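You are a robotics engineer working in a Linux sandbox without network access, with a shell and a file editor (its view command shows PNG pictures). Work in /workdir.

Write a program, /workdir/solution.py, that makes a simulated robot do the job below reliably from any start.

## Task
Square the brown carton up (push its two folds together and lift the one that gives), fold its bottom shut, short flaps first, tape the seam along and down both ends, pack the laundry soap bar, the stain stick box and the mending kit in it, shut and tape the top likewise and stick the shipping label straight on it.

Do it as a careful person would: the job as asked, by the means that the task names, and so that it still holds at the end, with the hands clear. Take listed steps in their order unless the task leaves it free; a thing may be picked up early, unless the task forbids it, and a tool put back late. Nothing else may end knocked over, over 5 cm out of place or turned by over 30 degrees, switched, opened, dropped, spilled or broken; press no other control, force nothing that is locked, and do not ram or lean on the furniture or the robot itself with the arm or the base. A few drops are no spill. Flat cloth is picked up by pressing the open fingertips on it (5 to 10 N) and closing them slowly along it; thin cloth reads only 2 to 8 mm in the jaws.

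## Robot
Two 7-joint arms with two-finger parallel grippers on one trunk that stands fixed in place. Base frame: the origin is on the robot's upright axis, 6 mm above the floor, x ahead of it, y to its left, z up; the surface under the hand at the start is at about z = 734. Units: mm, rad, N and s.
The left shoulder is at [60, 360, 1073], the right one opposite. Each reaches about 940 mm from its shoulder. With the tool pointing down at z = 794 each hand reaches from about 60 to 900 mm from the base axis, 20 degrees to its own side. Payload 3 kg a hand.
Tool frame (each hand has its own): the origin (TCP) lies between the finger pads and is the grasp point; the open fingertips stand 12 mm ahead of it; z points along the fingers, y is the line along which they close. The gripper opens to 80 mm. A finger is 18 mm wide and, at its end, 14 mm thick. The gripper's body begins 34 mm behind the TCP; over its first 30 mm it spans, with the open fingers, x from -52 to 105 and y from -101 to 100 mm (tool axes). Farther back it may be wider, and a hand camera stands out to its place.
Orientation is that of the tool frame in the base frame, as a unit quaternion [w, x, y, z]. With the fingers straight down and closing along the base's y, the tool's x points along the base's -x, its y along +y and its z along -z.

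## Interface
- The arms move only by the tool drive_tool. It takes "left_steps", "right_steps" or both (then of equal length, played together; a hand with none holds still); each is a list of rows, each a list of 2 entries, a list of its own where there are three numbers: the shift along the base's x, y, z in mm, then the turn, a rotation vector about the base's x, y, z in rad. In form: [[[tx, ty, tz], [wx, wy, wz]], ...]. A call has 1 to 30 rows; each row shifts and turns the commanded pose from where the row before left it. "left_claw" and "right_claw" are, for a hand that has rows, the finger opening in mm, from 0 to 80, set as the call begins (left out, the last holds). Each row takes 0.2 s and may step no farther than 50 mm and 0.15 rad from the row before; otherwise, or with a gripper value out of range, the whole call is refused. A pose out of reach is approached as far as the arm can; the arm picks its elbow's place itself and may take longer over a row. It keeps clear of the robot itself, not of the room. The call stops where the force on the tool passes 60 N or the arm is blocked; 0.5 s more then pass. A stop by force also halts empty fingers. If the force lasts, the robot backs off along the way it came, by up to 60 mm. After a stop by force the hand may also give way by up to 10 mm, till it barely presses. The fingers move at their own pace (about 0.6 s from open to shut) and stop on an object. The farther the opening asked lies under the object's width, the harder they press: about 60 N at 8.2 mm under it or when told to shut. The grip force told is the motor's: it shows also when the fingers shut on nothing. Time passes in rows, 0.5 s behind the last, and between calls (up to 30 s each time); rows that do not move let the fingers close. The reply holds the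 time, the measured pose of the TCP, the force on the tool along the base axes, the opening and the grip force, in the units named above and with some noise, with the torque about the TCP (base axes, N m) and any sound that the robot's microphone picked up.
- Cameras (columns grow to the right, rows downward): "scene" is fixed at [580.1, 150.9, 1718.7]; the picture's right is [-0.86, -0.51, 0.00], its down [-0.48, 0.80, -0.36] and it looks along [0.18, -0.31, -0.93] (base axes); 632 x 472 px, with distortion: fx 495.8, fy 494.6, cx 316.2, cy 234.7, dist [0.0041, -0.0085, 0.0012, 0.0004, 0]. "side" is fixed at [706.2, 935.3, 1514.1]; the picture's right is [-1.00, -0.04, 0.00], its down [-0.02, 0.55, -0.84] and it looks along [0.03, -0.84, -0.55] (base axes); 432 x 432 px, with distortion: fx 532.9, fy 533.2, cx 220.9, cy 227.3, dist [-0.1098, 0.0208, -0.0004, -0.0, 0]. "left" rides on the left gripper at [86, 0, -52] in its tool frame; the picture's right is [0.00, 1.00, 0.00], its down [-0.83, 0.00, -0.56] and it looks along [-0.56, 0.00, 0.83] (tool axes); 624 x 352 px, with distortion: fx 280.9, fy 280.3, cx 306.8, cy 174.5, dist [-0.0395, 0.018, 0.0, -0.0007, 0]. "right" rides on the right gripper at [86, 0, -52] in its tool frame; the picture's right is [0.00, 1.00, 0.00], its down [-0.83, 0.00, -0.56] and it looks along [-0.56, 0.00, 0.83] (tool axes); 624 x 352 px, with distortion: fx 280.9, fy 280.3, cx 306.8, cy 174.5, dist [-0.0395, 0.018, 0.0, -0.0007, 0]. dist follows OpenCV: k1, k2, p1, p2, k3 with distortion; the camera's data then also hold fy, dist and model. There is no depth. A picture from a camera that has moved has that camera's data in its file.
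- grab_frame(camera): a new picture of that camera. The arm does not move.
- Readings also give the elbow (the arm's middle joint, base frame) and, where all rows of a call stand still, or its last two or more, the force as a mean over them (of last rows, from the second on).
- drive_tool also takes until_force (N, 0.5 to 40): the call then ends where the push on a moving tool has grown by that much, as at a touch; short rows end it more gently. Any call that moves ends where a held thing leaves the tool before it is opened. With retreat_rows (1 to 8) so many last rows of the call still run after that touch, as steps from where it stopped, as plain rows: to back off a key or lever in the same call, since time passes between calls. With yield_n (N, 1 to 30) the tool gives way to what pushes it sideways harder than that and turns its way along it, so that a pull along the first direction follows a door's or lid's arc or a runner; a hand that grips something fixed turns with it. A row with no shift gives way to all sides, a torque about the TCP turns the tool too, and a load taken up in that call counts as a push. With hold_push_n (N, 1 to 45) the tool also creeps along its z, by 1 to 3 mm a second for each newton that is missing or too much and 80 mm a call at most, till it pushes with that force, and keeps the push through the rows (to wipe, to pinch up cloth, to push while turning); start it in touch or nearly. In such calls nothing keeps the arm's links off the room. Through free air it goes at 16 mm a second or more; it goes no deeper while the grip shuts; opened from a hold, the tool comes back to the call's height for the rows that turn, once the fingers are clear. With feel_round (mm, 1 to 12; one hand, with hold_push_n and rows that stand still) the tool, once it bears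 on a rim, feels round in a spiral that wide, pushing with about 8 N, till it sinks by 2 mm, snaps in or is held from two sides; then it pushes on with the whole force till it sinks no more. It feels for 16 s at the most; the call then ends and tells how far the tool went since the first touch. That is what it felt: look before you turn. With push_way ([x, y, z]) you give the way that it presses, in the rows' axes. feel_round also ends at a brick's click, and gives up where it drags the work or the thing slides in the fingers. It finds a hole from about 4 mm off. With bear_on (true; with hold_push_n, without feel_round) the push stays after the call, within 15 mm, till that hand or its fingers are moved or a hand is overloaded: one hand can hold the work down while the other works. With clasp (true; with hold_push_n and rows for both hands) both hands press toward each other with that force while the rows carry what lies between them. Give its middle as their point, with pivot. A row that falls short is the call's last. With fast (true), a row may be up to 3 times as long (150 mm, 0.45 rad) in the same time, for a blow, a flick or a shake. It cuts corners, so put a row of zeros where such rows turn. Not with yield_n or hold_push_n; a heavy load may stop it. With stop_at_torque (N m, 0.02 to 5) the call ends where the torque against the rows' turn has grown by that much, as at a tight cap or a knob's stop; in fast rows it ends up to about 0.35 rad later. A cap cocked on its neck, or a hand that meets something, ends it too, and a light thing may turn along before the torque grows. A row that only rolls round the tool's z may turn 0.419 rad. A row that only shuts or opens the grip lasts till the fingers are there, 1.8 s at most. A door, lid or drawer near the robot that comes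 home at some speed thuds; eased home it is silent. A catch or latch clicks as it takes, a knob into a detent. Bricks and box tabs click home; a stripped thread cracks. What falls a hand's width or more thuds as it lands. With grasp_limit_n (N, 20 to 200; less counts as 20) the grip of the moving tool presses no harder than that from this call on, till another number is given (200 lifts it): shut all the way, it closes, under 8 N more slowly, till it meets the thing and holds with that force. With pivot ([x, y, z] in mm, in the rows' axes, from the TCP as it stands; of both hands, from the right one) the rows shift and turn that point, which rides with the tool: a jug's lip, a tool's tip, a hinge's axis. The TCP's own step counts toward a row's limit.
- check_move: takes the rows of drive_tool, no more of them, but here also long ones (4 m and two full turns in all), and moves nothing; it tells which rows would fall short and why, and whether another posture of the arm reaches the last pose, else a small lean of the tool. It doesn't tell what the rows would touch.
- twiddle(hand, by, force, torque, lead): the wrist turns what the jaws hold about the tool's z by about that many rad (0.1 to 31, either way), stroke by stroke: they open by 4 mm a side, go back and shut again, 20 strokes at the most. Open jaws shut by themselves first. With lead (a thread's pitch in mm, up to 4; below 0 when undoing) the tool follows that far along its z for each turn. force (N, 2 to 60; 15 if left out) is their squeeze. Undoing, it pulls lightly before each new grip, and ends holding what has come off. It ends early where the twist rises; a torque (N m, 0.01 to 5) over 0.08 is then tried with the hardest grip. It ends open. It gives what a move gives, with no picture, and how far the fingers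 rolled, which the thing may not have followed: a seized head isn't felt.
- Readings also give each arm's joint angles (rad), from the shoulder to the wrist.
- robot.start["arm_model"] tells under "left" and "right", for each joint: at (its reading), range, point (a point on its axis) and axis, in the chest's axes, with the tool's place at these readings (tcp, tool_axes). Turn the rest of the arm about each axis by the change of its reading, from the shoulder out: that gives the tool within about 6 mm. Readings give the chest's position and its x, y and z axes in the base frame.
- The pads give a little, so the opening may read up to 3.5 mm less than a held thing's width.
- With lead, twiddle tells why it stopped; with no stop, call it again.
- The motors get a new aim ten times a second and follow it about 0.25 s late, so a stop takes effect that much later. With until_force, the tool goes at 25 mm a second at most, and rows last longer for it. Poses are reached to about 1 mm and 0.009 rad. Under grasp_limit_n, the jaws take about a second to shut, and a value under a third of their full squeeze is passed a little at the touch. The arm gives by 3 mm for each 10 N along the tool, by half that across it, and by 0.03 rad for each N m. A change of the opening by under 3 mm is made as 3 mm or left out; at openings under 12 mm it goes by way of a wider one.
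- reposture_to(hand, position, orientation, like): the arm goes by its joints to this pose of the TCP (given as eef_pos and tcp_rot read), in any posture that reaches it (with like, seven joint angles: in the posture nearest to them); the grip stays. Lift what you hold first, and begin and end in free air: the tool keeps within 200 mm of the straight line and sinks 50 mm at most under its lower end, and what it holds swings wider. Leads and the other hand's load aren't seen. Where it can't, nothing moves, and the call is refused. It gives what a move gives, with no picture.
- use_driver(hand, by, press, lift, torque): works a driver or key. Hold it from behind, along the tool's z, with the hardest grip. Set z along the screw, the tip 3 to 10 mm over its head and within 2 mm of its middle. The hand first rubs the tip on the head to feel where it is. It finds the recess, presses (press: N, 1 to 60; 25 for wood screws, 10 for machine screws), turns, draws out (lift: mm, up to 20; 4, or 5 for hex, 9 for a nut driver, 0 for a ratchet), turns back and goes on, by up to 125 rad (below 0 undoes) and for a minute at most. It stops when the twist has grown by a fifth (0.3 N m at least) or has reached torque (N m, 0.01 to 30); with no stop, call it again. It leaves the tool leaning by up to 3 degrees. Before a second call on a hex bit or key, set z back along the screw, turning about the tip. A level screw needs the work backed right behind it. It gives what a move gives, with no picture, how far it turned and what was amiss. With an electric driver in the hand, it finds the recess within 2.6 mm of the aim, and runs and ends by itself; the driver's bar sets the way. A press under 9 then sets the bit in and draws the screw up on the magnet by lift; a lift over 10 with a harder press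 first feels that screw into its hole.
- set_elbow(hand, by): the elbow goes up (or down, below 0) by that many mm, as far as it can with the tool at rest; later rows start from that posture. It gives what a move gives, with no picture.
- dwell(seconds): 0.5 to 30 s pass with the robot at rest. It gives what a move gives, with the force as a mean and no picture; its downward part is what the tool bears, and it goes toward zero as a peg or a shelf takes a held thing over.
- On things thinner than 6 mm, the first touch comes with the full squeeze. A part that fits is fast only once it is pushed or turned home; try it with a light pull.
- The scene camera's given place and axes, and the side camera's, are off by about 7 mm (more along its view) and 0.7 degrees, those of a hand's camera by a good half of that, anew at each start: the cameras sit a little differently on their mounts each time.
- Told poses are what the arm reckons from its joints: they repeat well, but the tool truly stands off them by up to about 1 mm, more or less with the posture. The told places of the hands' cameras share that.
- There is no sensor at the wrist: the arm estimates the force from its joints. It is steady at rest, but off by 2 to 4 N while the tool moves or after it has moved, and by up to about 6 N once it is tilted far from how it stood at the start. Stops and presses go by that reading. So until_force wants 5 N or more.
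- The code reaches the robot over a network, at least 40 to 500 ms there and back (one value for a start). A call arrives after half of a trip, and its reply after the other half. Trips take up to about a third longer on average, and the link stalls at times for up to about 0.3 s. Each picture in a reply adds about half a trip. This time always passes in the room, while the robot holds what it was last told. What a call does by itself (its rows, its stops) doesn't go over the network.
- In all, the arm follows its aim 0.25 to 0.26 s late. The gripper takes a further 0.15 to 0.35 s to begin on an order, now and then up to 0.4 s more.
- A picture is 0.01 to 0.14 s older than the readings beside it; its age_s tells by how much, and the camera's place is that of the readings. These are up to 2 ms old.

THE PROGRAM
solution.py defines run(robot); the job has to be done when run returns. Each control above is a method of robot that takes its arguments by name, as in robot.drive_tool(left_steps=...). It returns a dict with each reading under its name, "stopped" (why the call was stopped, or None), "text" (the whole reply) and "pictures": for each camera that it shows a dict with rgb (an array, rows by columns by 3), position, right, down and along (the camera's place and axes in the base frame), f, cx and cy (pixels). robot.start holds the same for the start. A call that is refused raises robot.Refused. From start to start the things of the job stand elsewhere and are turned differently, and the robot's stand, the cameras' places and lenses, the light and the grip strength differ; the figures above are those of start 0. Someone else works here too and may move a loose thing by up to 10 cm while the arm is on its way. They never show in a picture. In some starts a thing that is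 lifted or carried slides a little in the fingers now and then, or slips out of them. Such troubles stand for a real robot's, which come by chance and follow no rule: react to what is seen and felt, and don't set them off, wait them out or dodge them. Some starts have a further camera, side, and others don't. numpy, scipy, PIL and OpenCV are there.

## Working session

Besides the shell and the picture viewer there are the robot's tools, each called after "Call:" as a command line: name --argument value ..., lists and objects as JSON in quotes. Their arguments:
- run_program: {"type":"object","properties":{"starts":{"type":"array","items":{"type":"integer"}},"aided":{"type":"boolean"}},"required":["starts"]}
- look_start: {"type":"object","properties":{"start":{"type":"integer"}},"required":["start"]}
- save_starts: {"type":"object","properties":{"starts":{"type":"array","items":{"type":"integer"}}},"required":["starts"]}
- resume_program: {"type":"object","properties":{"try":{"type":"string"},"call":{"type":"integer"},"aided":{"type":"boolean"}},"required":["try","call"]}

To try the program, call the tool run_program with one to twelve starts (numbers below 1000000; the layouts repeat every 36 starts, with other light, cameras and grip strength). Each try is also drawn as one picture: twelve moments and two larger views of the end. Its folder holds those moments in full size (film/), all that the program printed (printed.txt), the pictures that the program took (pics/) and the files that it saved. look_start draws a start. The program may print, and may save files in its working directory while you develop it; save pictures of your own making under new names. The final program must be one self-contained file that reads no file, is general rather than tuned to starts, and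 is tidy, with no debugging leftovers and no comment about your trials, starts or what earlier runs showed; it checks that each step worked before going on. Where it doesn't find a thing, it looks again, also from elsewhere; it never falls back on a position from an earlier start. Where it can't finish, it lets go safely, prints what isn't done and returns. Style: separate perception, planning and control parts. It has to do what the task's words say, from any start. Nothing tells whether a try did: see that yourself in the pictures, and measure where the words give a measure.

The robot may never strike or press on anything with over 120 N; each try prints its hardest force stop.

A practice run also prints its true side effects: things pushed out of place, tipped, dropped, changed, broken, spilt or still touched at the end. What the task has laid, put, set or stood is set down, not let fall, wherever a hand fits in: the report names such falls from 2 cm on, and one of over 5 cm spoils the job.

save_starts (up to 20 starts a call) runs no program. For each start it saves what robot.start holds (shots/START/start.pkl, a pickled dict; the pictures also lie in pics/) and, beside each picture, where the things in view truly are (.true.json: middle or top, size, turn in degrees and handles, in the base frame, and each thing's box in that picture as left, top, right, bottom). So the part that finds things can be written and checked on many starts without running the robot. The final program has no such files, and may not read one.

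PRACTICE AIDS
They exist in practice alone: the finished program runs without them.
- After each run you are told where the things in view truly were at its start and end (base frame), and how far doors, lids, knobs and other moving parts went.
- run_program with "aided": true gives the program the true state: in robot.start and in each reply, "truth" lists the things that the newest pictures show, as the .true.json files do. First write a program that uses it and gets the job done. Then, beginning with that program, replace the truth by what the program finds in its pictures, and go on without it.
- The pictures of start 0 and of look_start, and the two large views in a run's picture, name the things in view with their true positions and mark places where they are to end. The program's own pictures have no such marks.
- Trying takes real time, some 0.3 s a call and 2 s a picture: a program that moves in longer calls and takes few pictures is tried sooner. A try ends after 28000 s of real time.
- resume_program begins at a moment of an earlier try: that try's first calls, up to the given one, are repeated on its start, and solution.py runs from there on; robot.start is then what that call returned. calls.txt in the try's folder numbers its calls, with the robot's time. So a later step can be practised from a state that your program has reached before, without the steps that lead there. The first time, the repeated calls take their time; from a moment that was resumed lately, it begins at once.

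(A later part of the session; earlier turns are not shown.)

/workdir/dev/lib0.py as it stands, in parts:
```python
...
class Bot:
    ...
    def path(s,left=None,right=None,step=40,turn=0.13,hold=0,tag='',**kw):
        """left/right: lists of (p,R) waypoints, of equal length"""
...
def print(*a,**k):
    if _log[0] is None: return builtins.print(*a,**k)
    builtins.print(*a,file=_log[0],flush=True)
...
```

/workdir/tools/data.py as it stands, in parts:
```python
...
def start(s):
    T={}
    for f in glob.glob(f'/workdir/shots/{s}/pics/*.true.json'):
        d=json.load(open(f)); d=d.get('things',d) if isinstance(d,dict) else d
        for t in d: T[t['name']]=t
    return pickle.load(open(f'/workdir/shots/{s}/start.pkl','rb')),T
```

```bash
cd /workdir && cat mk dev/lib0.py dev/sq.py dev/bkin.py
```

```text
#!/bin/bash
cat /workdir/dev/lib0.py "$@" > /workdir/solution.py
import numpy as np, cv2, json, pickle
from scipy.spatial.transform import Rotation as Rot
np.set_printoptions(precision=1, suppress=True, linewidth=160)
A=lambda *v: np.array(v,float)
X,Y,Z=np.eye(3)
def unit(v): v=np.asarray(v,float); return v/np.linalg.norm(v)
def rv(v): return Rot.from_rotvec(v).as_matrix()
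def rz(a): return rv(Z*a)
def q2m(q): return Rot.from_quat([q[1],q[2],q[3],q[0]]).as_matrix()
def frame(z,x=None,y=None):
    z=unit(z)
    if x is not None:
        x=unit(x-z*np.dot(x,z)); y=np.cross(z,x)
    else:
        y=unit(y-z*np.dot(y,z)); x=np.cross(y,z)
    return np.c_[x,y,z]
DOWN=frame(-Z,x=-X)
rad=np.radians
def fm(v,n=1): return ','.join(f'{x:.{n}f}' for x in v)
class Bot:
    q=False
    def __init__(s,robot):
        s.r=robot; s.last=robot.start; s.cmd={h:s.pose(h) for h in('left','right')}; s.n=0; s.T={}; s.upd(robot.start); s.calls=0
    def upd(s,rep):
        t=rep.get('truth')
        if t:
            if isinstance(t,dict): t=t.get('things',t)
            for x in t: s.T[x['name']]=x
            s.fresh=t
    def pose(s,h): return np.array(s.last[h+'_eef_pos'],float),q2m(s.last[h+'_tcp_rot'])
    def F(s,h): return np.array(s.last[h+'_force'],float)
    def gap(s,h): return s.last[h+'_finger_gap']
    def show(s,tag='',hs=('left','right')):
        print(f"[{s.calls}] {tag} t={s.last['time']:.1f}",*[f"|{h[0]} {fm(s.pose(h)[0],0)} e {fm(s.pose(h)[0]-s.cmd[h][0])} F {fm(s.F(h))} g{s.gap(h):.0f}"+(' q '+fm(s.last[h+'_joint angles']) if s.q else '') for h in hs], (s.last['stopped'] or '')[:60])
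    def pic(s,cam,name=None):
        rep=s.r.grab_frame(camera=cam); s.calls+=1; s.upd(rep); p=rep['pictures'][cam]
        if name:
            cv2.imwrite(f'{name}.png',p['rgb'][:,:,::-1]); d={k:v for k,v in p.items() if k!='rgb'}
            d['truth']=rep.get('truth'); d['poses']={h:s.pose(h) for h in('left','right')}
            pickle.dump(d,open(f'{name}.pkl','wb'))
        return p
    def path(s,left=None,right=None,step=40,turn=0.13,hold=0,tag='',**kw):
        """left/right: lists of (p,R) waypoints, of equal length"""
        W={h:w for h,w in(('left',left),('right',right)) if w is not None}
        n=len(next(iter(W.values())))
        rows={h:[] for h in W}; poses={h:[] for h in W}; cur=dict(s.cmd)
        for i in range(n):
            d={}
            for h in W:
                p,R=W[h][i]; p=cur[h][0] if p is None else np.asarray(p,float); R=cur[h][1] if R is None else R
                d[h]=(p-cur[h][0],Rot.from_matrix(R@cur[h][1].T).as_rotvec())
            k=max(1,*[int(np.ceil(max(np.linalg.norm(a)/step,np.linalg.norm(b)/turn))) for a,b in d.values()])
            for h in W:
                for j in range(k):
                    rows[h].append([(d[h][0]/k).tolist(),(d[h][1]/k).tolist()])
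                    cur[h]=(cur[h][0]+d[h][0]/k,rv(d[h][1]/k)@cur[h][1]); poses[h].append(cur[h])
        for h in W:
            rows[h]+=[[[0,0,0],[0,0,0]]]*hold; poses[h]+=[cur[h]]*hold
        N=len(next(iter(rows.values())))
        for a in range(0,N,30):
            rep=s.r.drive_tool(**{h+'_steps':rows[h][a:a+30] for h in W},**kw); s.calls+=1
            s.last=rep; s.upd(rep)
            for h in W: s.cmd[h]=poses[h][min(a+30,N)-1]
            if rep['stopped'] or 'hold_push_n' in kw or 'yield_n' in kw:
                if tag is not None: s.show(tag,list(W))
                for h in W: s.cmd[h]=s.pose(h)
                if rep['stopped']: return rep
            extra=[l for l in rep['text'].split('\n') if not l.startswith(('left','right','time','chest','stops so'))]
            if extra: print('   NOTE',extra)
            for h in W:
                if np.linalg.norm(s.pose(h)[0]-s.cmd[h][0])>6+0.6*np.linalg.norm(s.F(h)):
                    print('   SHORT',h,s.pose(h)[0]-s.cmd[h][0],fm(s.last[h+'_joint angles'],2),s.r.check_move(**{h+'_steps':[[(s.cmd[h][0]-s.pose(h)[0]).tolist(),[0,0,0]]]})['text'][:400]); s.calls+=1; s.cmd[h]=s.pose(h)
        if tag is not None: s.show(tag,list(W))
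        return rep
    def go(s,h,p=None,R=None,claw=None,**kw):
        if claw is not None: kw[h+'_claw']=claw
        return s.path(**{h:[(p,R)]},**kw)
    def rel(s,h,d,**kw): return s.go(h,s.cmd[h][0]+np.asarray(d,float),**kw)
    def both(s,l,r,**kw): return s.path(left=[l],right=[r],**kw)
    def grip(s,h,w,**kw): return s.go(h,claw=w,hold=2,**kw)
    def repost(s,h,p,R,like=None):
        q=Rot.from_matrix(R).as_quat(); kw={} if like is None else {'like':[float(v) for v in like]}
        s.last=s.r.reposture_to(hand=h,position=[float(v) for v in p],orientation=[q[3],q[0],q[1],q[2]],**kw); s.calls+=1
        s.cmd[h]=s.pose(h); s.show('repost',[h])
CAMP=A(86,0,-52); CAMR=np.c_[A(0,1,0),unit(A(-.8275,0,-.5615)),unit(A(-.5615,0,.8275))]
def look_pose(target,direction,dist,right):
    a=unit(direction); r=unit(right-a*np.dot(right,a)); Rc=np.c_[r,np.cross(a,r),a]
    R=Rc@CAMR.T
    return target-a*dist-R@CAMP,R
def ray(c,uv):
    K=np.array([[c['f'],0,c['cx']],[0,c['fy'],c['cy']],[0,0,1.]])
    n=cv2.undistortPoints(np.asarray(uv,float).reshape(-1,1,2),K,np.asarray(c['dist'],float)).reshape(-1,2)
    return n[:,:1]*np.asarray(c['right'])+n[:,1:]*np.asarray(c['down'])+np.asarray(c['along'])
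def onz(c,uv,z):
    d=ray(c,uv); o=np.asarray(c['position']); return o+d*((z-o[2])/d[:,2:])
def proj(c,P):
    K=np.array([[c['f'],0,c['cx']],[0,c['fy'],c['cy']],[0,0,1.]])
    Q=(np.asarray(P,float).reshape(-1,3)-c['position'])@np.c_[c['right'],c['down'],c['along']]
    return cv2.projectPoints(Q,np.zeros(3),np.zeros(3),K,np.asarray(c['dist'],float))[0].reshape(-1,2)
def angles(b):
    o={}
    for n,t in b.T.items():
        if 'now' in t: o[''.join(w[0] for w in n.split()[2:]).replace('f','',0)]=t['now']
    c=b.T['brown carton']
    print('     ',c['centre'],c['yaw'],c['tilt'],' '.join(f'{k}={o[k]:.0f}' for k in sorted(o,key=lambda k:k[1:]+k[0])))
class Fr:
    def __init__(s,o,R): s.o=np.asarray(o,float); s.R=R
    def __call__(s,*v): return s.o+s.R@np.asarray(v[0] if len(v)==1 else v,float)
    def d(s,*v): return s.R@np.asarray(v[0] if len(v)==1 else v,float)
    def inv(s,p): return (np.asarray(p,float)-s.o)@s.R
    def tip(s,p,z,x=None,y=None):
        R=s.R@frame(A(*z),None if x is None else A(*x),None if y is None else A(*y)); return s(p)-12*R[:,2],R
def cframe(b):
    c=b.T['brown carton']; return Fr(A(c['centre'][0],c['centre'][1],c['centre'][2]-2),rz(rad(c['yaw']+90)))
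import builtins
_log=[None]
def print(*a,**k):
    if _log[0] is None: return builtins.print(*a,**k)
    builtins.print(*a,file=_log[0],flush=True)
def logto(): _log[0]=open('log.txt','w')
def angles(b):
    o={}
    T={t['name']:t for t in b.fresh}
    for n,t in T.items():
        if 'now' in t: o[''.join(w[0] for w in n.split()[2:4])]=t['now']
    c=T.get('brown carton')
    print('     ',*((c['centre'],c['yaw'],c['tilt']) if c else ()),' '.join(f'{k}={o[k]:.0f}' for k in sorted(o,key=lambda k:k[1:]+k[0]) if abs(o[k])>1.5))
def move_good(b,name,to,h='left'):
    t=b.T[name]; a=(t['yaw']+90)%180-90; R=rz(rad(a))@DOWN; p=A(*t['centre']); p[2]=t['foot_top_z'][0]+20
    b.path(**{h:[(p+Z*100,R),(p,R)],h+'_claw':80},tag=None); b.grip(h,0,grasp_limit_n=20,tag=None)
    q=A(to[0],to[1],p[2]+1)
    b.path(**{h:[(p+Z*100,R),(q+Z*100,DOWN),(q,DOWN)]},tag=None); b.grip(h,80,tag=None); b.rel(h,Z*120,tag=None)
def LL(W,y,z,t,x=0):
    t=rad(t); zz=A(0,-np.sin(t),-np.cos(t)); xx=A(0,-np.cos(t),np.sin(t)); return W.tip(A(x,y,z)-9*xx,zz,x=xx)
def RR(W,y,z,t,x=0):
    t=rad(t); zz=A(0,np.sin(t),-np.cos(t)); yy=A(0,np.cos(t),np.sin(t)); return W.tip(A(x,y,z)+40*yy,zz,y=yy)
def st(W,a,c):
    t=np.clip(a-25,8,56); a=rad(a); d=unit(A(240+170*np.cos(a),170*np.sin(a)))
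    return LL(W,120-c+3*np.sin(a)**4,1+17*np.sin(rad(t))-(2*np.sin(rad(t-8)))+max(0,t-50),t),RR(W,-120-170*np.cos(a)-4*np.sin(a)+c*d[0],2+170*np.sin(a)-c*d[1]*.7+4*np.sin(a)**4,15)
def arc(b,W,a0,a1,c0,c1):
    n=int(abs(a1-a0)/2.5)+2
    P=[st(W,a,c) for a,c in zip(np.linspace(a0,a1,n)[1:],np.linspace(c0,c1,n)[1:])]
    b.path(left=[p[0] for p in P],right=[p[1] for p in P],hold=2,tag=str(a1)); angles(b)
def square(b,W):
    b.both(LL(W,127,120,8),RR(W,-297,120,15),left_claw=45,right_claw=80)
    tl,zl,tr,zr=(8,3,15,8)
    b.both(LL(W,127,15,tl),RR(W,-297,20,tr),tag=None)
    b.both(LL(W,127,zl,tl),RR(W,-297,zr,tr),step=5)
    b.both(LL(W,110,zl,tl),RR(W,-280,zr,tr),step=3)
    arc(b,W,2,15,10,6); arc(b,W,15,30,6,2); arc(b,W,30,60,2,2);  arc(b,W,60,90,2,2)
def look(b,tag=None):
    b.pic('scene',tag and tag+'_sc'); b.pic('side',tag and tag+'_sd'); angles(b)
def clasp_pose(W,s,pt,half,alpha,tilt):
    """s=+1 left. pt=(x,z) contact; alpha: turn about +y; tilt: lean toward camera side"""
    R0=frame(A(0,-s,0),x=Z); Rt=rv(Y*rad(alpha))@R0@rv(Y*rad(-tilt))
    tip=A(pt[0],s*(half+8*abs(np.sin(rad(tilt)))),pt[1])
    return W(tip-12*Rt[:,2]),W.R@Rt
def stand(b,W):
    P=lambda pt,half,a,t: (clasp_pose(W,1,pt,half,a,t),clasp_pose(W,-1,pt,half,a,t))
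    def run(L,**kw): b.path(left=[p[0] for p in L],right=[p[1] for p in L],**kw); angles(b)
    run([P((-12,260),170,0,60),P((-12,89),150,0,20)],left_claw=36,right_claw=36)
    run([P((-12,89),130,0,20)]); run([P((-12,89),119,0,20)],step=3,hold=2)
    run([P((-12,200),119,0,0)],step=15)
    run([P((-12,200),119,90,0)])
    run([P((-12,160),119,90,0)]); run([P((-12,147),119,90,0)],step=3,hold=2)
    look(b,'st')
    run([P((-12,147),130,90,0)],step=3); run([P((-12,150),170,90,0),P((-12,340),230,90,0)])
def flap_pose(W,s,y,z,lean=12):
    zz=A(-np.sin(rad(lean)),0,-np.cos(rad(lean)))
    return W.tip((12,s*(y+47),z),zz,x=(-1,0,0))
def stand_frame(b,table,turn=0):
    """x across (front->back), y along seam to the left wall, then turned"""
    T={t['name']:t for t in b.fresh}; g=lambda n:A(*T['brown carton'+n]['centre'])
    l,r=g(' left wall'),g(' right wall'); o=(l+r)/2; o[2]=table; d=l-r
    return Fr(o,rz(np.arctan2(d[1],d[0])-np.pi/2+turn))
def seam_frame(b,table):
    C=stand_frame(b,table,np.pi/2)
    if C.R[0,0]<0: C.R=rz(np.pi)@C.R
    return C
def fa(a,r): a=rad(a); return (122-r*np.sin(a)+9*np.cos(a),183+r*np.cos(a)+4*np.sin(a))
def long_pose(C,s,a,r,H,x=0,press=0):
    a=rad(a); t=rad(25); zz=A(0,-s*np.sin(t),-np.cos(t)); xx=A(0,s*np.cos(t),-np.sin(t))
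    n=A(0,s*np.cos(a),np.sin(a)); d=A(0,-s*np.sin(a),np.cos(a))
    return C.tip(A(x,s*85,H)+r*d+n*(4+8*abs(n@xx)-press),zz,x=xx)
GRASP=A(-40,-18,29); ROLLER=A(141,-50,29)
def gun_frame(b,table):
    t=b.T['blue tape gun']; return Fr(A(t['centre'][0],t['centre'][1],table),rz(rad(t['yaw'])))
def gun_pose(C,x,z,phi,y=0):
    RG=C.R@rv(-Y*rad(phi))@np.c_[-Z,X,-Y]
    return C(x,y,z)+RG@(GRASP-ROLLER),RG@DOWN
def mom(b,h): return fm(b.last[h+'_moment'],2)
def cl(C,s,x,z,half,alpha,tilt):
    R0=rv(Y*rad(alpha))@frame(A(0,-s,0),x=Z); Rt=R0@rv(Y*rad(-tilt)); e=8*np.sign(tilt)
    return C(A(x,s*half,z)+e*(R0[:,0]-Rt[:,0])-12*Rt[:,2]),C.R@Rt
import sys; sys.path.insert(0,'/workdir/dev')
from lib0 import *
class Arm:
    def __init__(s,start,h):
        m=start['arm_model'][h]; o=np.array(start['chest position'])
        s.q0=np.array(m['at']); s.lo,s.hi=np.array(m['range']).T; s.P=np.array(m['point'])+o; s.Ax=np.array([unit(a) for a in m['axis']])
        s.tcp=np.array(m['tcp'])+o; s.R0=np.array(m['tool_axes']).T
        s.K=np.array([np.cross(np.eye(3),a) for a in s.Ax]); s.K2=s.K@s.K
    def fk(s,q):
        n=len(q); R=np.tile(np.eye(3),(n,1,1)); t=np.zeros((n,3)); P=np.empty((n,7,3)); Ax=np.empty((n,7,3))
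        for i in range(7):
            P[:,i]=R@s.P[i]+t; Ax[:,i]=R@s.Ax[i]; a=(q[:,i]-s.q0[i])[:,None,None]
            R=R@(np.eye(3)+np.sin(a)*s.K[i]+(1-np.cos(a))*s.K2[i]); t=P[:,i]-R@s.P[i]
        return R@s.tcp+t,R@s.R0,P,Ax
    def ik(s,p,R,q,it=40):
        mid=(s.lo+s.hi)/2; half=(s.hi-s.lo)/2
        for k in range(it+1):
            t,Q,P,Ax=s.fk(q); e=np.c_[(p-t)/300,Rot.from_matrix(R@Q.transpose(0,2,1)).as_rotvec()]
            if k==it: return q,300*np.linalg.norm(e,axis=1)
            Jt=np.concatenate([np.cross(Ax,t[:,None]-P)/300,Ax],2); J=Jt.transpose(0,2,1)
            u=(q-mid)/half; g=-(.4*u**7+.02*(q-s.q0)*A(1,1,1,0,0,0,0))*(k<it-5)
            d=g+(Jt@np.linalg.solve(J@Jt+2e-3*np.eye(6),e[...,None]-J@g[...,None]))[...,0]
            q=np.clip(q+d/np.maximum(1,np.abs(d).max(1,keepdims=True)/.35),s.lo+.02,s.hi-.02)
    def margin(s,q):
        lo=s.lo.copy(); lo[3]=.45
        return np.minimum(q-lo,s.hi-q).min(1)
```

```bash
cd /workdir && for n in 2 3 4 5 6 7 8 9 11 12 13 14; do echo "#### e$n"; cat dev/e$n.py; done; cat tools/data.py tools/pv.py tools/top.py tools/mont.py tools/crop.py; cat last
```

```text
#### e2
def run(robot):
    logto(); b=Bot(robot); W=cframe(b); angles(b)
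    move_good(b,'mending kit',(620,380)); move_good(b,'stain stick box',(450,420)); move_good(b,'laundry soap bar',(480,330))
    def L(y,z,t):
        t=rad(t); zz=A(0,-np.sin(t),-np.cos(t)); xx=A(0,-np.cos(t),np.sin(t)); return W.tip(A(0,y,z)-9*xx,zz,x=xx)
    def R(y,z,t):
        t=rad(t); zz=A(0,np.sin(t),-np.cos(t)); xx=A(0,np.cos(t),np.sin(t)); return W.tip(A(0,y,z)-9*xx,zz,x=xx)
    b.both(L(127,120,8),R(-297,120,15),left_claw=45,right_claw=45)
    tl,zl,tr,zr=(8,3,15,8)
    b.both(L(127,15,tl),R(-297,20,tr),tag=None)
    b.both(L(127,zl,tl),R(-297,zr,tr),step=5)
    b.both(L(110,zl,tl),R(-280,zr,tr),step=3)
    def st(a,c):
        t=np.clip(a-25,8,56); a=rad(a); d=unit(A(240+170*np.cos(a),170*np.sin(a)))
        return L(120-c+3*np.sin(a)**4,1+17*np.sin(rad(t))-(2*np.sin(rad(t-8))),t),R(-120-170*np.cos(a)-4*np.sin(a)+c*d[0],2+170*np.sin(a)-c*d[1]*.7,15)
    def arc(a0,a1,c0,c1):
        n=int(abs(a1-a0)/2.5)+2
        P=[st(a,c) for a,c in zip(np.linspace(a0,a1,n)[1:],np.linspace(c0,c1,n)[1:])]
        b.path(left=[p[0] for p in P],right=[p[1] for p in P],hold=2,tag=str(a1)); angles(b)
    arc(2,15,10,6); arc(15,30,6,2); arc(30,60,2,2);  arc(60,86,2,2); b.pic('side','s1'); angles(b)
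    b.go('right',*R(-124,160,0),step=5); angles(b)
    b.go('right',*R(-124,178-49-4,0),step=5); angles(b)
    b.rel('left',W.d(0,20,30),step=4); angles(b)
    b.go('left',W(-150,150,330),rz(-1)@DOWN); angles(b)
    b.pic('left','s2')
    def palm(a,dz): a=rad(a); return R(-124-170*np.cos(a),8+170*np.sin(a)-49+dz,0)
    def parc(a0,a1,dz):
        b.path(right=[palm(a,dz) for a in np.linspace(a0,a1,8)[1:]],hold=2,tag=str(a1)); angles(b)
    for a in (90,100,110,120,130,140): parc(a,a+10,-4 if a<110 else -2)
    b.pic('left','s3')
    for a in (150,140,130,120,110,100): parc(a,a-10,0)
    b.rel('right',W.d(0,-50,100),step=5); angles(b)
    b.r.dwell(seconds=20);b.pic('left','s4'); angles(b)
#### e3
def run(robot):
    logto(); b=Bot(robot); look(b); C=stand_frame(b,733)
    def run(L,**kw): b.path(left=[flap_pose(C,1,*p) for p in L],right=[flap_pose(C,-1,*p) for p in L],**kw); angles(b)
    run([fa(a,45) for a in range(50,111,10)],hold=2)
    for a in (125,135,145,155):
        run([fa(a,42)],step=2,hold=2)
        if b.F('left')[2]>8: break
    run([fa(a,42) for a in range(a,59,-10)],hold=2)
    run([fa(a,42) for a in range(60,a+1,5)],hold=2)
    b.r.dwell(seconds=30); b.calls+=1
    run([fa(a,42) for a in range(a,59,-10)],hold=2)
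    run([(90,300),(200,340)]); look(b,'a'); C=stand_frame(b,733)
    P=lambda C,z: C.tip((-87,0,z),(0,0,-1),x=(0,-1,0))
    b.path(left=[P(C,320),P(C,245)],left_claw=60); b.grip('left',0,grasp_limit_n=25)
    def out(a): return (C(A(-87,0,186)+rv(-Y*rad(a))@A(0,0,71)),C.R@rv(-Y*rad(a))@C.R.T@P(C,0)[1])
    b.path(left=[out(a) for a in range(0,41,5)]); angles(b)
    b.path(left=[out(a) for a in range(40,-1,-5)]); angles(b)
    a0=np.arctan2(C.R[1,0],C.R[0,0]); o1=A(570,-150,733)
    b.path(left=[P(Fr(C.o+(o1-C.o)*t,rz(a0+(-np.pi/2-a0)*t)),246) for t in np.linspace(0,1,25)]); angles(b)
    b.grip('left',40); b.rel('left',Z*70); look(b,'b'); C=seam_frame(b,733)
    def run(L,**kw): b.path(left=[long_pose(C,1,*p) for p in L],right=[long_pose(C,-1,*p) for p in L],**kw); angles(b)
    run([(-25,150,186)],left_claw=60,right_claw=60); run([(-15,65,186),(0,60,186)])
    for a in (10,20,30,50,70,85,90):
        run([(a,55,186)],step=3,hold=2)
        if np.linalg.norm(b.F('left'))>20: break
    look(b,'c')
    run([(a,55,186) for a in range(a,19,-10)]); look(b,'d')
#### e4
def run(robot):
    logto(); b=Bot(robot); b.q=True; C=Fr(A(570,-147.5,733),rz(.004))
    G=Fr(A(752,-485,733),rz(rad(3)))
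    def run(L,**kw): b.path(left=[long_pose(C,1,*p) for p in L],right=[long_pose(C,-1,*p) for p in L],**kw); angles(b)
    run([(a,55,186) for a in (30,50,70,85,92)],step=10,hold=2)
    run([(97,55,186)],step=3,hold=2)
    b.r.dwell(seconds=30); b.calls+=1
    run([(97,55,186)],hold=2)
    run([(a,55,186) for a in range(90,29,-10)]); 
    b.both((C(-85,150,330),DOWN),(C(0,-250,330),DOWN),left_claw=80,right_claw=60); angles(b)
    S=lambda z: C.tip((-85,0,z),(0,0,-1),x=(-1,0,0))
    b.both(S(270),(G(-40,-18,150),G.R@DOWN))
    b.pic('right','g0')
    b.both(S(200),(G(GRASP),G.R@DOWN),step=10); angles(b)
    b.go('left',*S(190),hold=2); angles(b)
    b.go('left',*S(184),hold=2); angles(b)
    b.grip('right',0,grasp_limit_n=200); b.pic('right','g1')
    b.rel('right',Z*200,hold=3); print(mom(b,'right'),b.last['right_grasp_force']); b.pic('right','g2')
    b.path(right=[gun_pose(C,170,230,0,-200),gun_pose(C,170,230,0)],hold=3); print(mom(b,'right')); look(b,'a'); b.pic('right','g3'); print(b.T.get('blue tape gun'))
#### e5
def run(robot):
    logto(); b=Bot(robot); b.q=True; C=Fr(A(569,-147.5,733),rz(.004))
    b.path(right=[(A(650,-450,1100),rz(-np.pi/2)@DOWN),gun_pose(C,100,230,0,-200),gun_pose(C,160,230,0)],hold=3); print(mom(b,'right')); b.q=False
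    S=lambda z: C.tip((-85,0,z),(0,0,-1),x=(-1,0,0))
    b.cmd['left']=S(184); b.go('left',*S(178),hold=2)
    def g(*L,**kw):
        b.path(right=[gun_pose(C,*p) for p in L],hold=3,tag=str(L[-1]),**kw)
        p,R=b.pose('right'); print('    roller',fm(C.inv(p+R@DOWN@(ROLLER-GRASP))),'M',mom(b,'right'),'Fl',fm(b.F('left')),end=''); angles(b)
    g((145,0+132,0))
    for x in (138,134,130,126): g((x,132,0),step=2)
    look(b,'a')
    for z in (140,150,165,180,189): g((128,z,0),step=4)
    look(b,'b')
    g((128,193,10),(124,196,20),step=2)
    g((115,196,25),step=4)
    for x in (100,80): g((x,196,25),step=4)
    look(b,'c')
#### e6
def run(robot):
    logto(); b=Bot(robot); C=Fr(A(569,-147.5,733),rz(.004))
    b.cmd['right']=gun_pose(C,-20,196,40)
    def g(*L,**kw):
        b.path(right=[gun_pose(C,*p) for p in L],hold=3,tag=str(L[-1]),**kw)
        p,R=b.pose('right'); print('    roller',fm(C.inv(p+R@DOWN@(ROLLER-GRASP))),'M',mom(b,'right'),'Fl',fm(b.F('left')))
    g((-120,196,40),step=10)
    g((-127,196,40),(-131,192,42),(-132,186,43),step=3)
    g((-132,170,48),(-132,160,51),step=4)
    g((-132,140,56),(-132,130,58),step=4); look(b,'b')
    for a in (54,50,46,42,38): g((-133,130,a),step=4)
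    look(b,'c')
    g((-160,150,38),step=4);g((-160,230,20),step=8);  look(b,'d')
    g((-160,230,20,-200));  look(b,'e')
#### e7
def run(robot):
    logto(); b=Bot(robot); b.q=True; C=Fr(A(572.5,-146.5,733),rz(.014)); G=Fr(A(752,-485,733),rz(rad(3)))
    b.path(right=[(A(550,-450,1100),rz(-np.pi/2)@DOWN),(G(-40,-18,200),G.R@DOWN),(G(-40,-18,45),G.R@DOWN)])
    b.go('right',G(-40,-18,28),step=4); b.grip('right',60); b.rel('right',Z*250)
    b.rel('left',Z*80); angles(b)
    b.go('left',*look_pose(C(-124,0,150),A(.7,-.15,-.7),260,Y)); b.pic('left','n')
    b.path(left=[(C(-100,50,330),DOWN),look_pose(C(124,0,150),A(-.55,-.5,-.65),260,X)]); b.pic('left','f')
    L=b.T['shipping label']; print(L,b.T.get('label feeder'))
    F=Fr(A(*L['centre']),rz(rad(L['yaw']+90)))
    b.go('left',*look_pose(F(-40,0,0),F.d(.3,0,-1),200,Y)); b.pic('left','l0')
    b.go('left',*F.tip((-90,0,15),(.8,0,-.6),x=(-1,0,0))); b.pic('left','l1')
#### e8
def run(robot):
    logto(); b=Bot(robot); b.q=True; C=Fr(A(571,-145,733),rz(.014)); F=Fr(A(728,148,808),rz(rad(-10)))
    def lab(n): b.pic('right',n); print('   ',b.T['shipping label'])
    def P(x,z,t=30): return F.tip((x,0,z),(np.cos(rad(t)),0,-np.sin(rad(t))),x=(0,1,0))
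    b.path(left=[(A(600,180,950),None),P(-120,120),P(-80,10)],left_claw=24)
    lp=look_pose(F(-20,0,10),A(-.3,1,-.33),210,-X)
    b.path(right=[(A(750,-200,1050),rz(np.pi/2)@DOWN),(lp[0]+Z*150,lp[1]),lp]); lab('r0')
    b.go('left',*P(-40,0),step=8); lab('r1')
    b.grip('left',0,grasp_limit_n=25); lab('r2')
    b.go('left',*P(-40,10),step=4); lab('r3')
    b.go('left',*P(-45,40),step=6); lab('r4')
    b.go('left',*P(-60,90),step=6); lab('r5')
#### e9
def run(robot):
    logto(); b=Bot(robot); b.q=True; C=Fr(A(571,-145,733),rz(.014)); T=Fr(C(0,44,189),C.R)
    def lab(n): b.pic('right',n); t=b.T['shipping label']; print('   ',fm(T.inv(t['centre'])),t['yaw'],t['tilt'],t['foot_top_z'])
    def P(x,z,t=30): return T.tip((x-17*np.cos(rad(t)),0,z+17*np.sin(rad(t))),(np.cos(rad(t)),0,-np.sin(rad(t))),x=(0,1,0))
    def Q(a,t,dz=0): return P(57-80*np.cos(rad(a)),80*np.sin(rad(a))+dz,t)
    lp=look_pose(T(0,0,10),A(-.2,1,-.3),200,-X)
    b.path(right=[(b.cmd['right'][0]+Z*150,None),(lp[0]+Z*50,lp[1]),lp])
    b.path(left=[(b.cmd['left'][0]+Z*170,None),Q(43,30,70),Q(43,30,10)]); lab('r0')
    b.go('left',*Q(43,30,-3),step=4); lab('r1')
    b.path(left=[Q(35,35),Q(25,45)],step=4); lab('r2')
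    b.path(left=[Q(15,55),Q(7,60)],step=4); lab('r3')
    b.path(left=[Q(1,62)],step=2); lab('r4')
    b.path(left=[Q(-2,62)],step=2); lab('r5')
    b.grip('left',14); lab('r6')
    b.rel('left',-b.cmd['left'][1][:,2]*25,step=4); lab('r7')
    b.rel('left',A(-30,0,60),step=8); lab('r8')
#### e11
def run(robot):
    logto(); b=Bot(robot); look(b); look(b); b.fresh=list(b.T.values()); C=stand_frame(b,733)
    def run(L,**kw): b.path(left=[flap_pose(C,1,*p) for p in L],right=[flap_pose(C,-1,*p) for p in L],**kw); angles(b)
    run([(90,300),(200,340)])
    P=lambda C,z: C.tip((-87,0,z),(0,0,-1),x=(0,-1,0))
    b.path(left=[P(C,320),P(C,245)],left_claw=60); b.grip('left',0,grasp_limit_n=25)
    a0=np.arctan2(C.R[1,0],C.R[0,0]); o1=A(570,-150,733)
    b.path(left=[P(Fr(C.o+(o1-C.o)*t,rz(a0+(-np.pi/2-a0)*t)),246) for t in np.linspace(0,1,25)]); angles(b)
    b.grip('left',40); b.rel('left',Z*70); C=Fr(A(570,-147.5,733),rz(.004))
    b.go('left',*look_pose(C(40,0,186),A(0.2,0,-1),230,Y)); b.pic('left','in')
    def run(L,**kw): b.path(left=[long_pose(C,1,*p) for p in L],right=[long_pose(C,-1,*p) for p in L],**kw); angles(b)
    run([(-25,150,186)],left_claw=60,right_claw=60); run([(-15,75,186),(0,72,186)])
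    for a in (5,10,15,20,25,30,40,50,70,85,90):
        run([(a,70,186)],step=3,hold=2)
        if np.linalg.norm(b.F('left'))>25: break
    look(b,'c')
#### e12
def run(robot):
    logto(); b=Bot(robot); b.q=True; C=Fr(A(571,-145,733),rz(.014))
    def run(L,**kw): b.path(left=[cl(C,1,*p) for p in L],right=[cl(C,-1,*p) for p in L],**kw); angles(b)
    b.path(left=[(A(600,180,1050),None)],tag=None)
    b.repost('left',*cl(C,1,0,330,170,-180,-60),like=[.4,.5,.1,1.6,.6,1.,-2.2])
    b.repost('right',*cl(C,-1,0,330,170,-180,-60),like=[0,.3,-.1,2.,.6,1.,-2.2])
    run([(0,115,125,-180,-30)],left_claw=60,right_claw=60); run([(0,110,95,-180,-30)],step=10); b.q=False
    run([(0,110,84,-180,-30)],step=3,hold=2)
    run([(0,140,84,-180,-30),(0,215,84,-180,0)],step=10,hold=2); look(b,'a')
    run([(0,215,84,-90,0)],hold=2,turn=.08); look(b,'b')
    run([(0,215,84,0,0)],hold=2,turn=.08); look(b,'c')
    run([(0,100,84,0,25)],step=10,hold=2)
    run([(0,60,84,0,25)],step=3,until_force=5)
    z=C.inv(b.pose('left')[0])[2]; print(z)
    run([(0,80,100,0,25)],step=4); run([(0,90,130,0,25),(0,300,200,0,70)]); look(b,'d')
    print([(t['name'],t.get('centre')) for t in b.fresh if 'wall' in t['name']])
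#### e13
def run(robot):
    logto(); b=Bot(robot); C=Fr(A(571,-145,733),rz(.014))
    b.cmd={'left':cl(C,1,0,110,84,-180,-30),'right':cl(C,-1,0,110,84,-180,-30)}
    def run(L,**kw): b.path(left=[cl(C,1,*p) for p in L],right=[cl(C,-1,*p) for p in L],tag=str(L[-1]),**kw); angles(b)
    run([(0,130,84,-180,-30)],step=10)
    run([(0,130,84,-180,-30)],hold=5)
    run([(0,170,84,-180,-30)],step=10)
    run([(0,170,84,-180,-30)],hold=5)
    for t in (-20,-10,-5,0): run([(0,170,84,-180,t)])
    run([(0,170,84,-180,0)],hold=10)
#### e14
SZ={'soap':A(95,50,34),'stick':A(100,36,36),'kit':A(85,52,28)}
def hold_pose(G,n,tau=24):
    t=rad(tau); return G.tip((-SZ[n][0]/2+23,0,SZ[n][2]-19),(-np.sin(t),0,-np.cos(t)),x=(1,0,0))
def pack_frame(C,n,x,z,rho,dy=0):
    W=SZ[n][1]; s=np.sign(rho); R=rv(-Y*rad(rho))
    return Fr(C(A(x-s*W/2,-56+dy-23+SZ[n][0]/2,z)+R@A(s*W/2,0,0)),C.R@R@rz(np.pi/2))
def soft(b,W):
    for k in range(6):
        b.grip('left',W-0.5-0.1*(k>0),tag=None); F=b.last['left_grasp_force']; print('   grip',b.gap('left'),F)
        if F>3.5: return
        b.grip('left',W+4,tag=None)
def run(robot):
    logto(); b=Bot(robot); C=Fr(A(573.5,-144.5,733),rz(.014))
    b.go('right',A(500,-450,1100),DOWN,tag=None); b.go('left',A(500,250,1050),DOWN,tag=None,grasp_limit_n=200)
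    b.go('right',*look_pose(C(0,0,60),A(0.0,.42,-1),430,X))
    def st(n):
        b.pic('right',n); print('    ',[(t['name'][:7],fm(C.inv(t['centre']),0),t['yaw'],t.get('tilt')) for t in b.fresh if t['name'][:4] in('laun','stai','mend') or t['name']=='brown carton'])
    for n,G,x,z,rho in (('soap',Fr(A(480,331,733),rz(np.pi)),32,5,17),('stick',Fr(A(451,420,733),rz(np.pi)),-38,5,-19),('kit',Fr(A(621,380,733),rz(np.pi)),0,44,0)):
        W=SZ[n][1]; p,R=hold_pose(G,n); b.rel('right',A(0,-250,0),tag=None)
        b.path(left=[(p+Z*250,R),(p+Z*40,R)],left_claw=W+16,tag=None); b.go('left',p,R,step=8,tag='at '+n)
        if n=='stick': soft(b,W)
        else: b.grip('left',W-(2 if n=='soap' else 7))
        P=lambda z,r=rho: hold_pose(pack_frame(C,n,x,z,r),n)
        b.path(left=[(p+Z*250,R),P(240),P(200)],step=25)
        b.q=True
        for zz in (170,140,110,70,z+10,z): b.go('left',*P(zz),step=6,tag=str(zz)); b.q=False
        b.pic('left',n+'_in'); angles(b)
        b.grip('left',W+7); b.path(left=[P(z+40),P(240)],step=12,tag=None); b.rel('left',A(0,250,30),tag=None)
        b.rel('right',A(0,250,0),tag=None); st(n)
    b.rel('right',A(0,-250,0),tag=None)
import json,glob,pickle,numpy as np
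def start(s):
    T={}
    for f in glob.glob(f'/workdir/shots/{s}/pics/*.true.json'):
        d=json.load(open(f)); d=d.get('things',d) if isinstance(d,dict) else d
        for t in d: T[t['name']]=t
    return pickle.load(open(f'/workdir/shots/{s}/start.pkl','rb')),T
import sys,time; sys.path[:0]=['/workdir/tools']
from data import *; from mont import mont
for f in ('00_head','10_vision'): exec(open(f'/workdir/src/{f}.py').read())
np.set_printoptions(precision=1,suppress=True,linewidth=170)
def draw(v,models,im=None):
    if im is None: im=np.uint8(np.clip(v.raw*255,0,255))[:,:,::-1].copy()
    for parts in models:
        w,s,n,st=silhouette(parts,v)
        for p in s: cv2.circle(im,tuple(np.int32(p*8)),6,(0,0,255),-1,cv2.LINE_AA,3)
    return im
def at(parts,P): return [Part(p.stuff,P(p.corners)) for p in parts]
def err(P,t,off=0,per=np.pi):
    if P is None: return '  None  '
    if t is None: return f'({P.p[0]:.0f},{P.p[1]:.0f},{np.degrees(P.yaw):.0f})'
    return f"{P.p[0]-t['centre'][0]:+.0f},{P.p[1]-t['centre'][1]:+.0f},{np.degrees(wrap(P.yaw-rad(t['yaw']+off),per)):+.0f}"
if __name__=='__main__':
  ims=[]
  for s in map(int,sys.argv[1:]):
    st,T=start(s); z=T['brown carton']['centre'][2]-2; t0=time.time()
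    V=[View(st['pictures'][h],np.zeros(6),80) for h in HANDS]
    c=find_flat_carton(V,z); g={n:find_good(n,V,z) for n in GOODS}; G=find_gun(V,z); L=find_label(V,z); E,B=find_bounds(V,z)
    print(s,'C',err(c,T['brown carton'],90),*[n[:2]+' '+err(g[n],T[n]) for n in g],'G',err(G,T.get('blue tape gun')),'L',err(L,T['shipping label'],90),'E',err(E,None),'B',err(B,None),f'{time.time()-t0:.0f}s')
    M=[at(p,P) for p,P in [(flat_carton_parts(),c),(GUN_PARTS,G),(FEEDER_PARTS,L)]+[(good_parts(n),g[n]) for n in g]+[([Part('x',block((0,2),(-210,210),[0]))],P) for P in(E,B)] if P]
    ims+=[draw(v,M) for v in V]
  mont(ims[:8],'/workdir/v/a.png',2,1)
import sys; sys.path.insert(0,'/workdir/tools')
from ortho import *
from mont import mont
def top(s,cam='scene',sc=0.28):
    st=pickle.load(open(f'/workdir/shots/{s}/start.pkl','rb')); c=st['pictures'][cam]
    return ortho(c,A(0,0,740),-Y,-X,(-550,850),(-1200,-300),s=sc,grid=200)
if __name__=='__main__':
    S=[int(a) for a in sys.argv[2:]]
    mont([top(s,sys.argv[1]) for s in S],'/workdir/v/a.png',4,1.0,[str(s) for s in S])
import sys, cv2, numpy as np
def mont(files, out, cols=3, scale=1.0, labels=None):
    ims=[cv2.imread(f) if isinstance(f,str) else f for f in files]
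    ims=[cv2.resize(i,None,fx=scale,fy=scale,interpolation=cv2.INTER_CUBIC if scale>1 else cv2.INTER_AREA) for i in ims]
    h=max(i.shape[0] for i in ims); w=max(i.shape[1] for i in ims)
    rows=(len(ims)+cols-1)//cols
    M=np.zeros((rows*h,cols*w,3),np.uint8)
    for k,i in enumerate(ims):
        r,c=divmod(k,cols); M[r*h:r*h+i.shape[0],c*w:c*w+i.shape[1]]=i
        t=labels[k] if labels else (files[k][-28:] if isinstance(files[k],str) else str(k))
        cv2.putText(M,t,(c*w+3,r*h+14),0,0.45,(0,255,255),1)
    cv2.imwrite(out,M)
if __name__=='__main__':
    mont(sys.argv[4:],sys.argv[1],int(sys.argv[2]),float(sys.argv[3]))
import sys,cv2; sys.path.insert(0,'/workdir/tools')
from mont import mont
# crop.py cols scale w h file:x,y ...
cols,s,w,h=int(sys.argv[1]),float(sys.argv[2]),int(sys.argv[3]),int(sys.argv[4]); ims=[]
for a in sys.argv[5:]:
    f,c=a.split(':'); x,y=map(int,c.split(',')); ims.append(cv2.getRectSubPix(cv2.imread(f),(w,h),(x,y)))
mont(ims,'/workdir/v/a.png',cols,s,[a[-20:] for a in sys.argv[5:]])
#!/bin/bash
ls -d /workdir/runs/* | sort -V | tail -${1:-1} | head -1
```

View /workdir/start0/pics/000_scene.png

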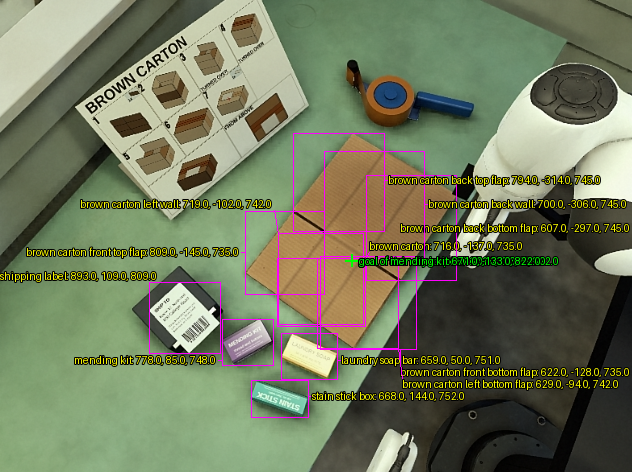

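View /workdir/start0/pics/000_side.png

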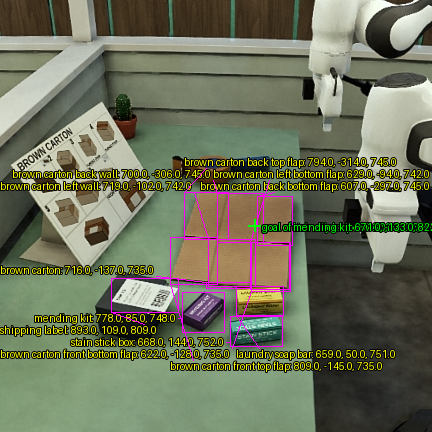

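```bash
cd /workdir && cat > tools/lay.py <<'E'
import sys; sys.path[:0]=['/workdir/tools']
from data import *
for s in range(36):
    st,T=start(s); c=T['brown carton']
    f=lambda n,o=0: '%4d,%4d,%3d'%(T[n]['centre'][0],T[n]['centre'][1],(T[n]['yaw']+o+90)%180-90) if n in T else '     None    '
    print('%2d'%s,'C',f('brown carton',90),'G',f('blue tape gun'),'L',f('shipping label',90),'so',f('laundry soap bar'),'st',f('stain stick box'),'k',f('mending kit'),'B',*[f(n) for n in T if 'leaf' in n], 'side' in st['pictures'])
E
python3 tools/lay.py; python3 tools/top.py scene 0 1 2 3 4 5 6 7 8 9 10 11
```

```text
 0 C  716,-137, -5 G      None     L  893, 109,-14 so  659,  50,  6 st  668, 144, 12 k  778,  85, 60 B True
 1 C  583,   7, -3 G      None     L  675, 251,-19 so  420, 140,-88 st  450, 238, 16 k  571, 213,-86 B True
 2 C  602,-132,  6 G      None     L  728, 148,-10 so  576,  73, -5 st  439, 116,-74 k  608, 188, 13 B True
 3 C  733,-156, -3 G      None     L  920, 140, 20 so  771,  35, -1 st  643,  35,  3 k  716, 131,-55 B True
 4 C  639,-221,-13 G      None     L  759,  27,-13 so  577, -14,-19 st  554,  94,-21 k  661, 114, 87 B True
 5 C  677,-107,  3 G      None     L  794, 155,  3 so  543,  58, 34 st  539, 174, -4 k  695, 101,-68 B True
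 6 C  725, -70, -4 G  717,-507,  6 L  873, 175, -4 so  719, 110,-13 st  627, 218, 45 k  769, 202, 86 B True
 7 C  540,-236,  3 G      None     L  791,  -1,  7 so  470,  -1,-22 st  527,  77, -3 k  616, -24,-24 B True
 8 C  600,-112, 20 G      None     L  736, 168,  0 so  608,  75, -8 st  502, 192, 60 k  597, 182,-89 B True
 9 C  779,-244, -8 G      None     L  837,  18, -5 so  642, -48,-56 st  631,  48, -7 k  745, -24,-82 B True
10 C  715,-168,  1 G      None     L  812, 120,  2 so  786,  20,  3 st  601, 137,  2 k  624,  56,-23 B True
11 C  604, -43,  4 G      None     L  716, 220,  4 so  576, 127,-13 st  504, 231,  4 k  605, 246, 79 B True
12 C  586,-161,  2 G  740,-563, -5 L  822,  67,-33 so  570,  41, -4 st  598, 118,  0 k  676,  28, 78 B True
13 C  670,-179, -5 G      None     L  820,  65, -5 so  606,  26, -5 st  612, 106, -5 k  717,  93, 85 B True
14 C  743,-250,  0 G      None     L  778, -14, 11 so  557, -25, 37 st  537,  91,  8 k  669,  89, 87 B True
15 C  635,-206,  2 G      None     L  888,  22, -9 so  648, -24,  2 st  609,  71, -8 k  758,   3,-88 B True
16 C  715,-144, 12 G  815,-531, 16 L  852, 167,  6 so  643,  62, 47 st  641, 171,  6 k  746, 176,-84 B True
17 C  715,-206, -1 G      None     L  851,  14, 18 so  643, -35,  4 st  560,  68,-13 k  737,  10,-88 B True
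18 C  677,-153,  0 G  704,-589, 10 L  805, 102,  0 so  595,  46,  0 st  595, 126,  0 k  703,  74, 86 B True
19 C  691, -92, -6 G  668,-528,  4 L  847, 147, -6 so  641,  93,-50 st  641, 195, -6 k  745, 179, 84 B True
20 C  647,-159,-21 G      None     L  764,  94,-18 so  532,  41,-89 st  518, 137,  0 k  644, 127,-11 B True
21 C  631,-192,-10 G      None     L  747,  76, 10 so  496,   2,  0 st  488,  76,-10 k  629,  -2,-65 B True
22 C  626, -76, 14 G      None     L  714, 144,  9 so  471,  73, 26 st  473, 149,  6 k  603, 148,-82 B True
23 C  722, -30,  1 G  871,-404,-10 L  902, 270,  0 so  685, 180,-81 st  727, 282, 25 k  770, 171, 73 B True
24 C  571,-205, -3 G      None     L  750,  14,  3 so  557,  -5,-17 st  544, 100, 17 k  665,  39, 88 B True
25 C  630,   7,  5 G  675,-357, 30 L  766, 282, 23 so  494, 198, -4 st  582, 287, -5 k  612, 192, 60 B True
26 C  672, -69, -9 G  727,-460,  2 L  870, 145, -6 so  589, 137, 58 st  619, 234, -3 k  777, 165, 69 B True
27 C  697,-184,-12 G      None     L  846, 103, 13 so  598,  45,-77 st  773,  -9, -7 k  715,  87,-87 B True
28 C  724,-103, -5 G      None     L  800, 126,-11 so  517,  73,  4 st  634,  93, -5 k  662, 188,-86 B True
29 C  700,-164, -7 G      None     L  837,  80, 19 so  525,  24,-13 st  600, 136, 51 k  702,  60, 64 B True
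30 C  711,-152, -2 G      None     L  923, 127, 12 so  844,  24, -6 st  646, 148,-60 k  747,  41, 81 B True
31 C  528,-252, 14 G      None     L  723, -15, -8 so  588, -69, -5 st  530,  29,-50 k  633,  20,-83 B True
32 C  676,-125,  2 G      None     L  872, 177,-30 so  586,  95, 59 st  613, 233, 38 k  719, 127, 71 B True
33 C  562,-158,  5 G  652,-605,  6 L  842,  82, -5 so  545,  27, 19 st  531, 114,-17 k  725,  34,-87 B True
34 C  663, -71, 16 G      None     L  748, 177,  8 so  528,  94, -8 st  508, 173,  2 k  644, 177,-53 B True
35 C  661,-124,  6 G      None     L  764, 144,  6 so  561,  67,  6 st  553, 147,  6 k  658, 153,-84 B True
```

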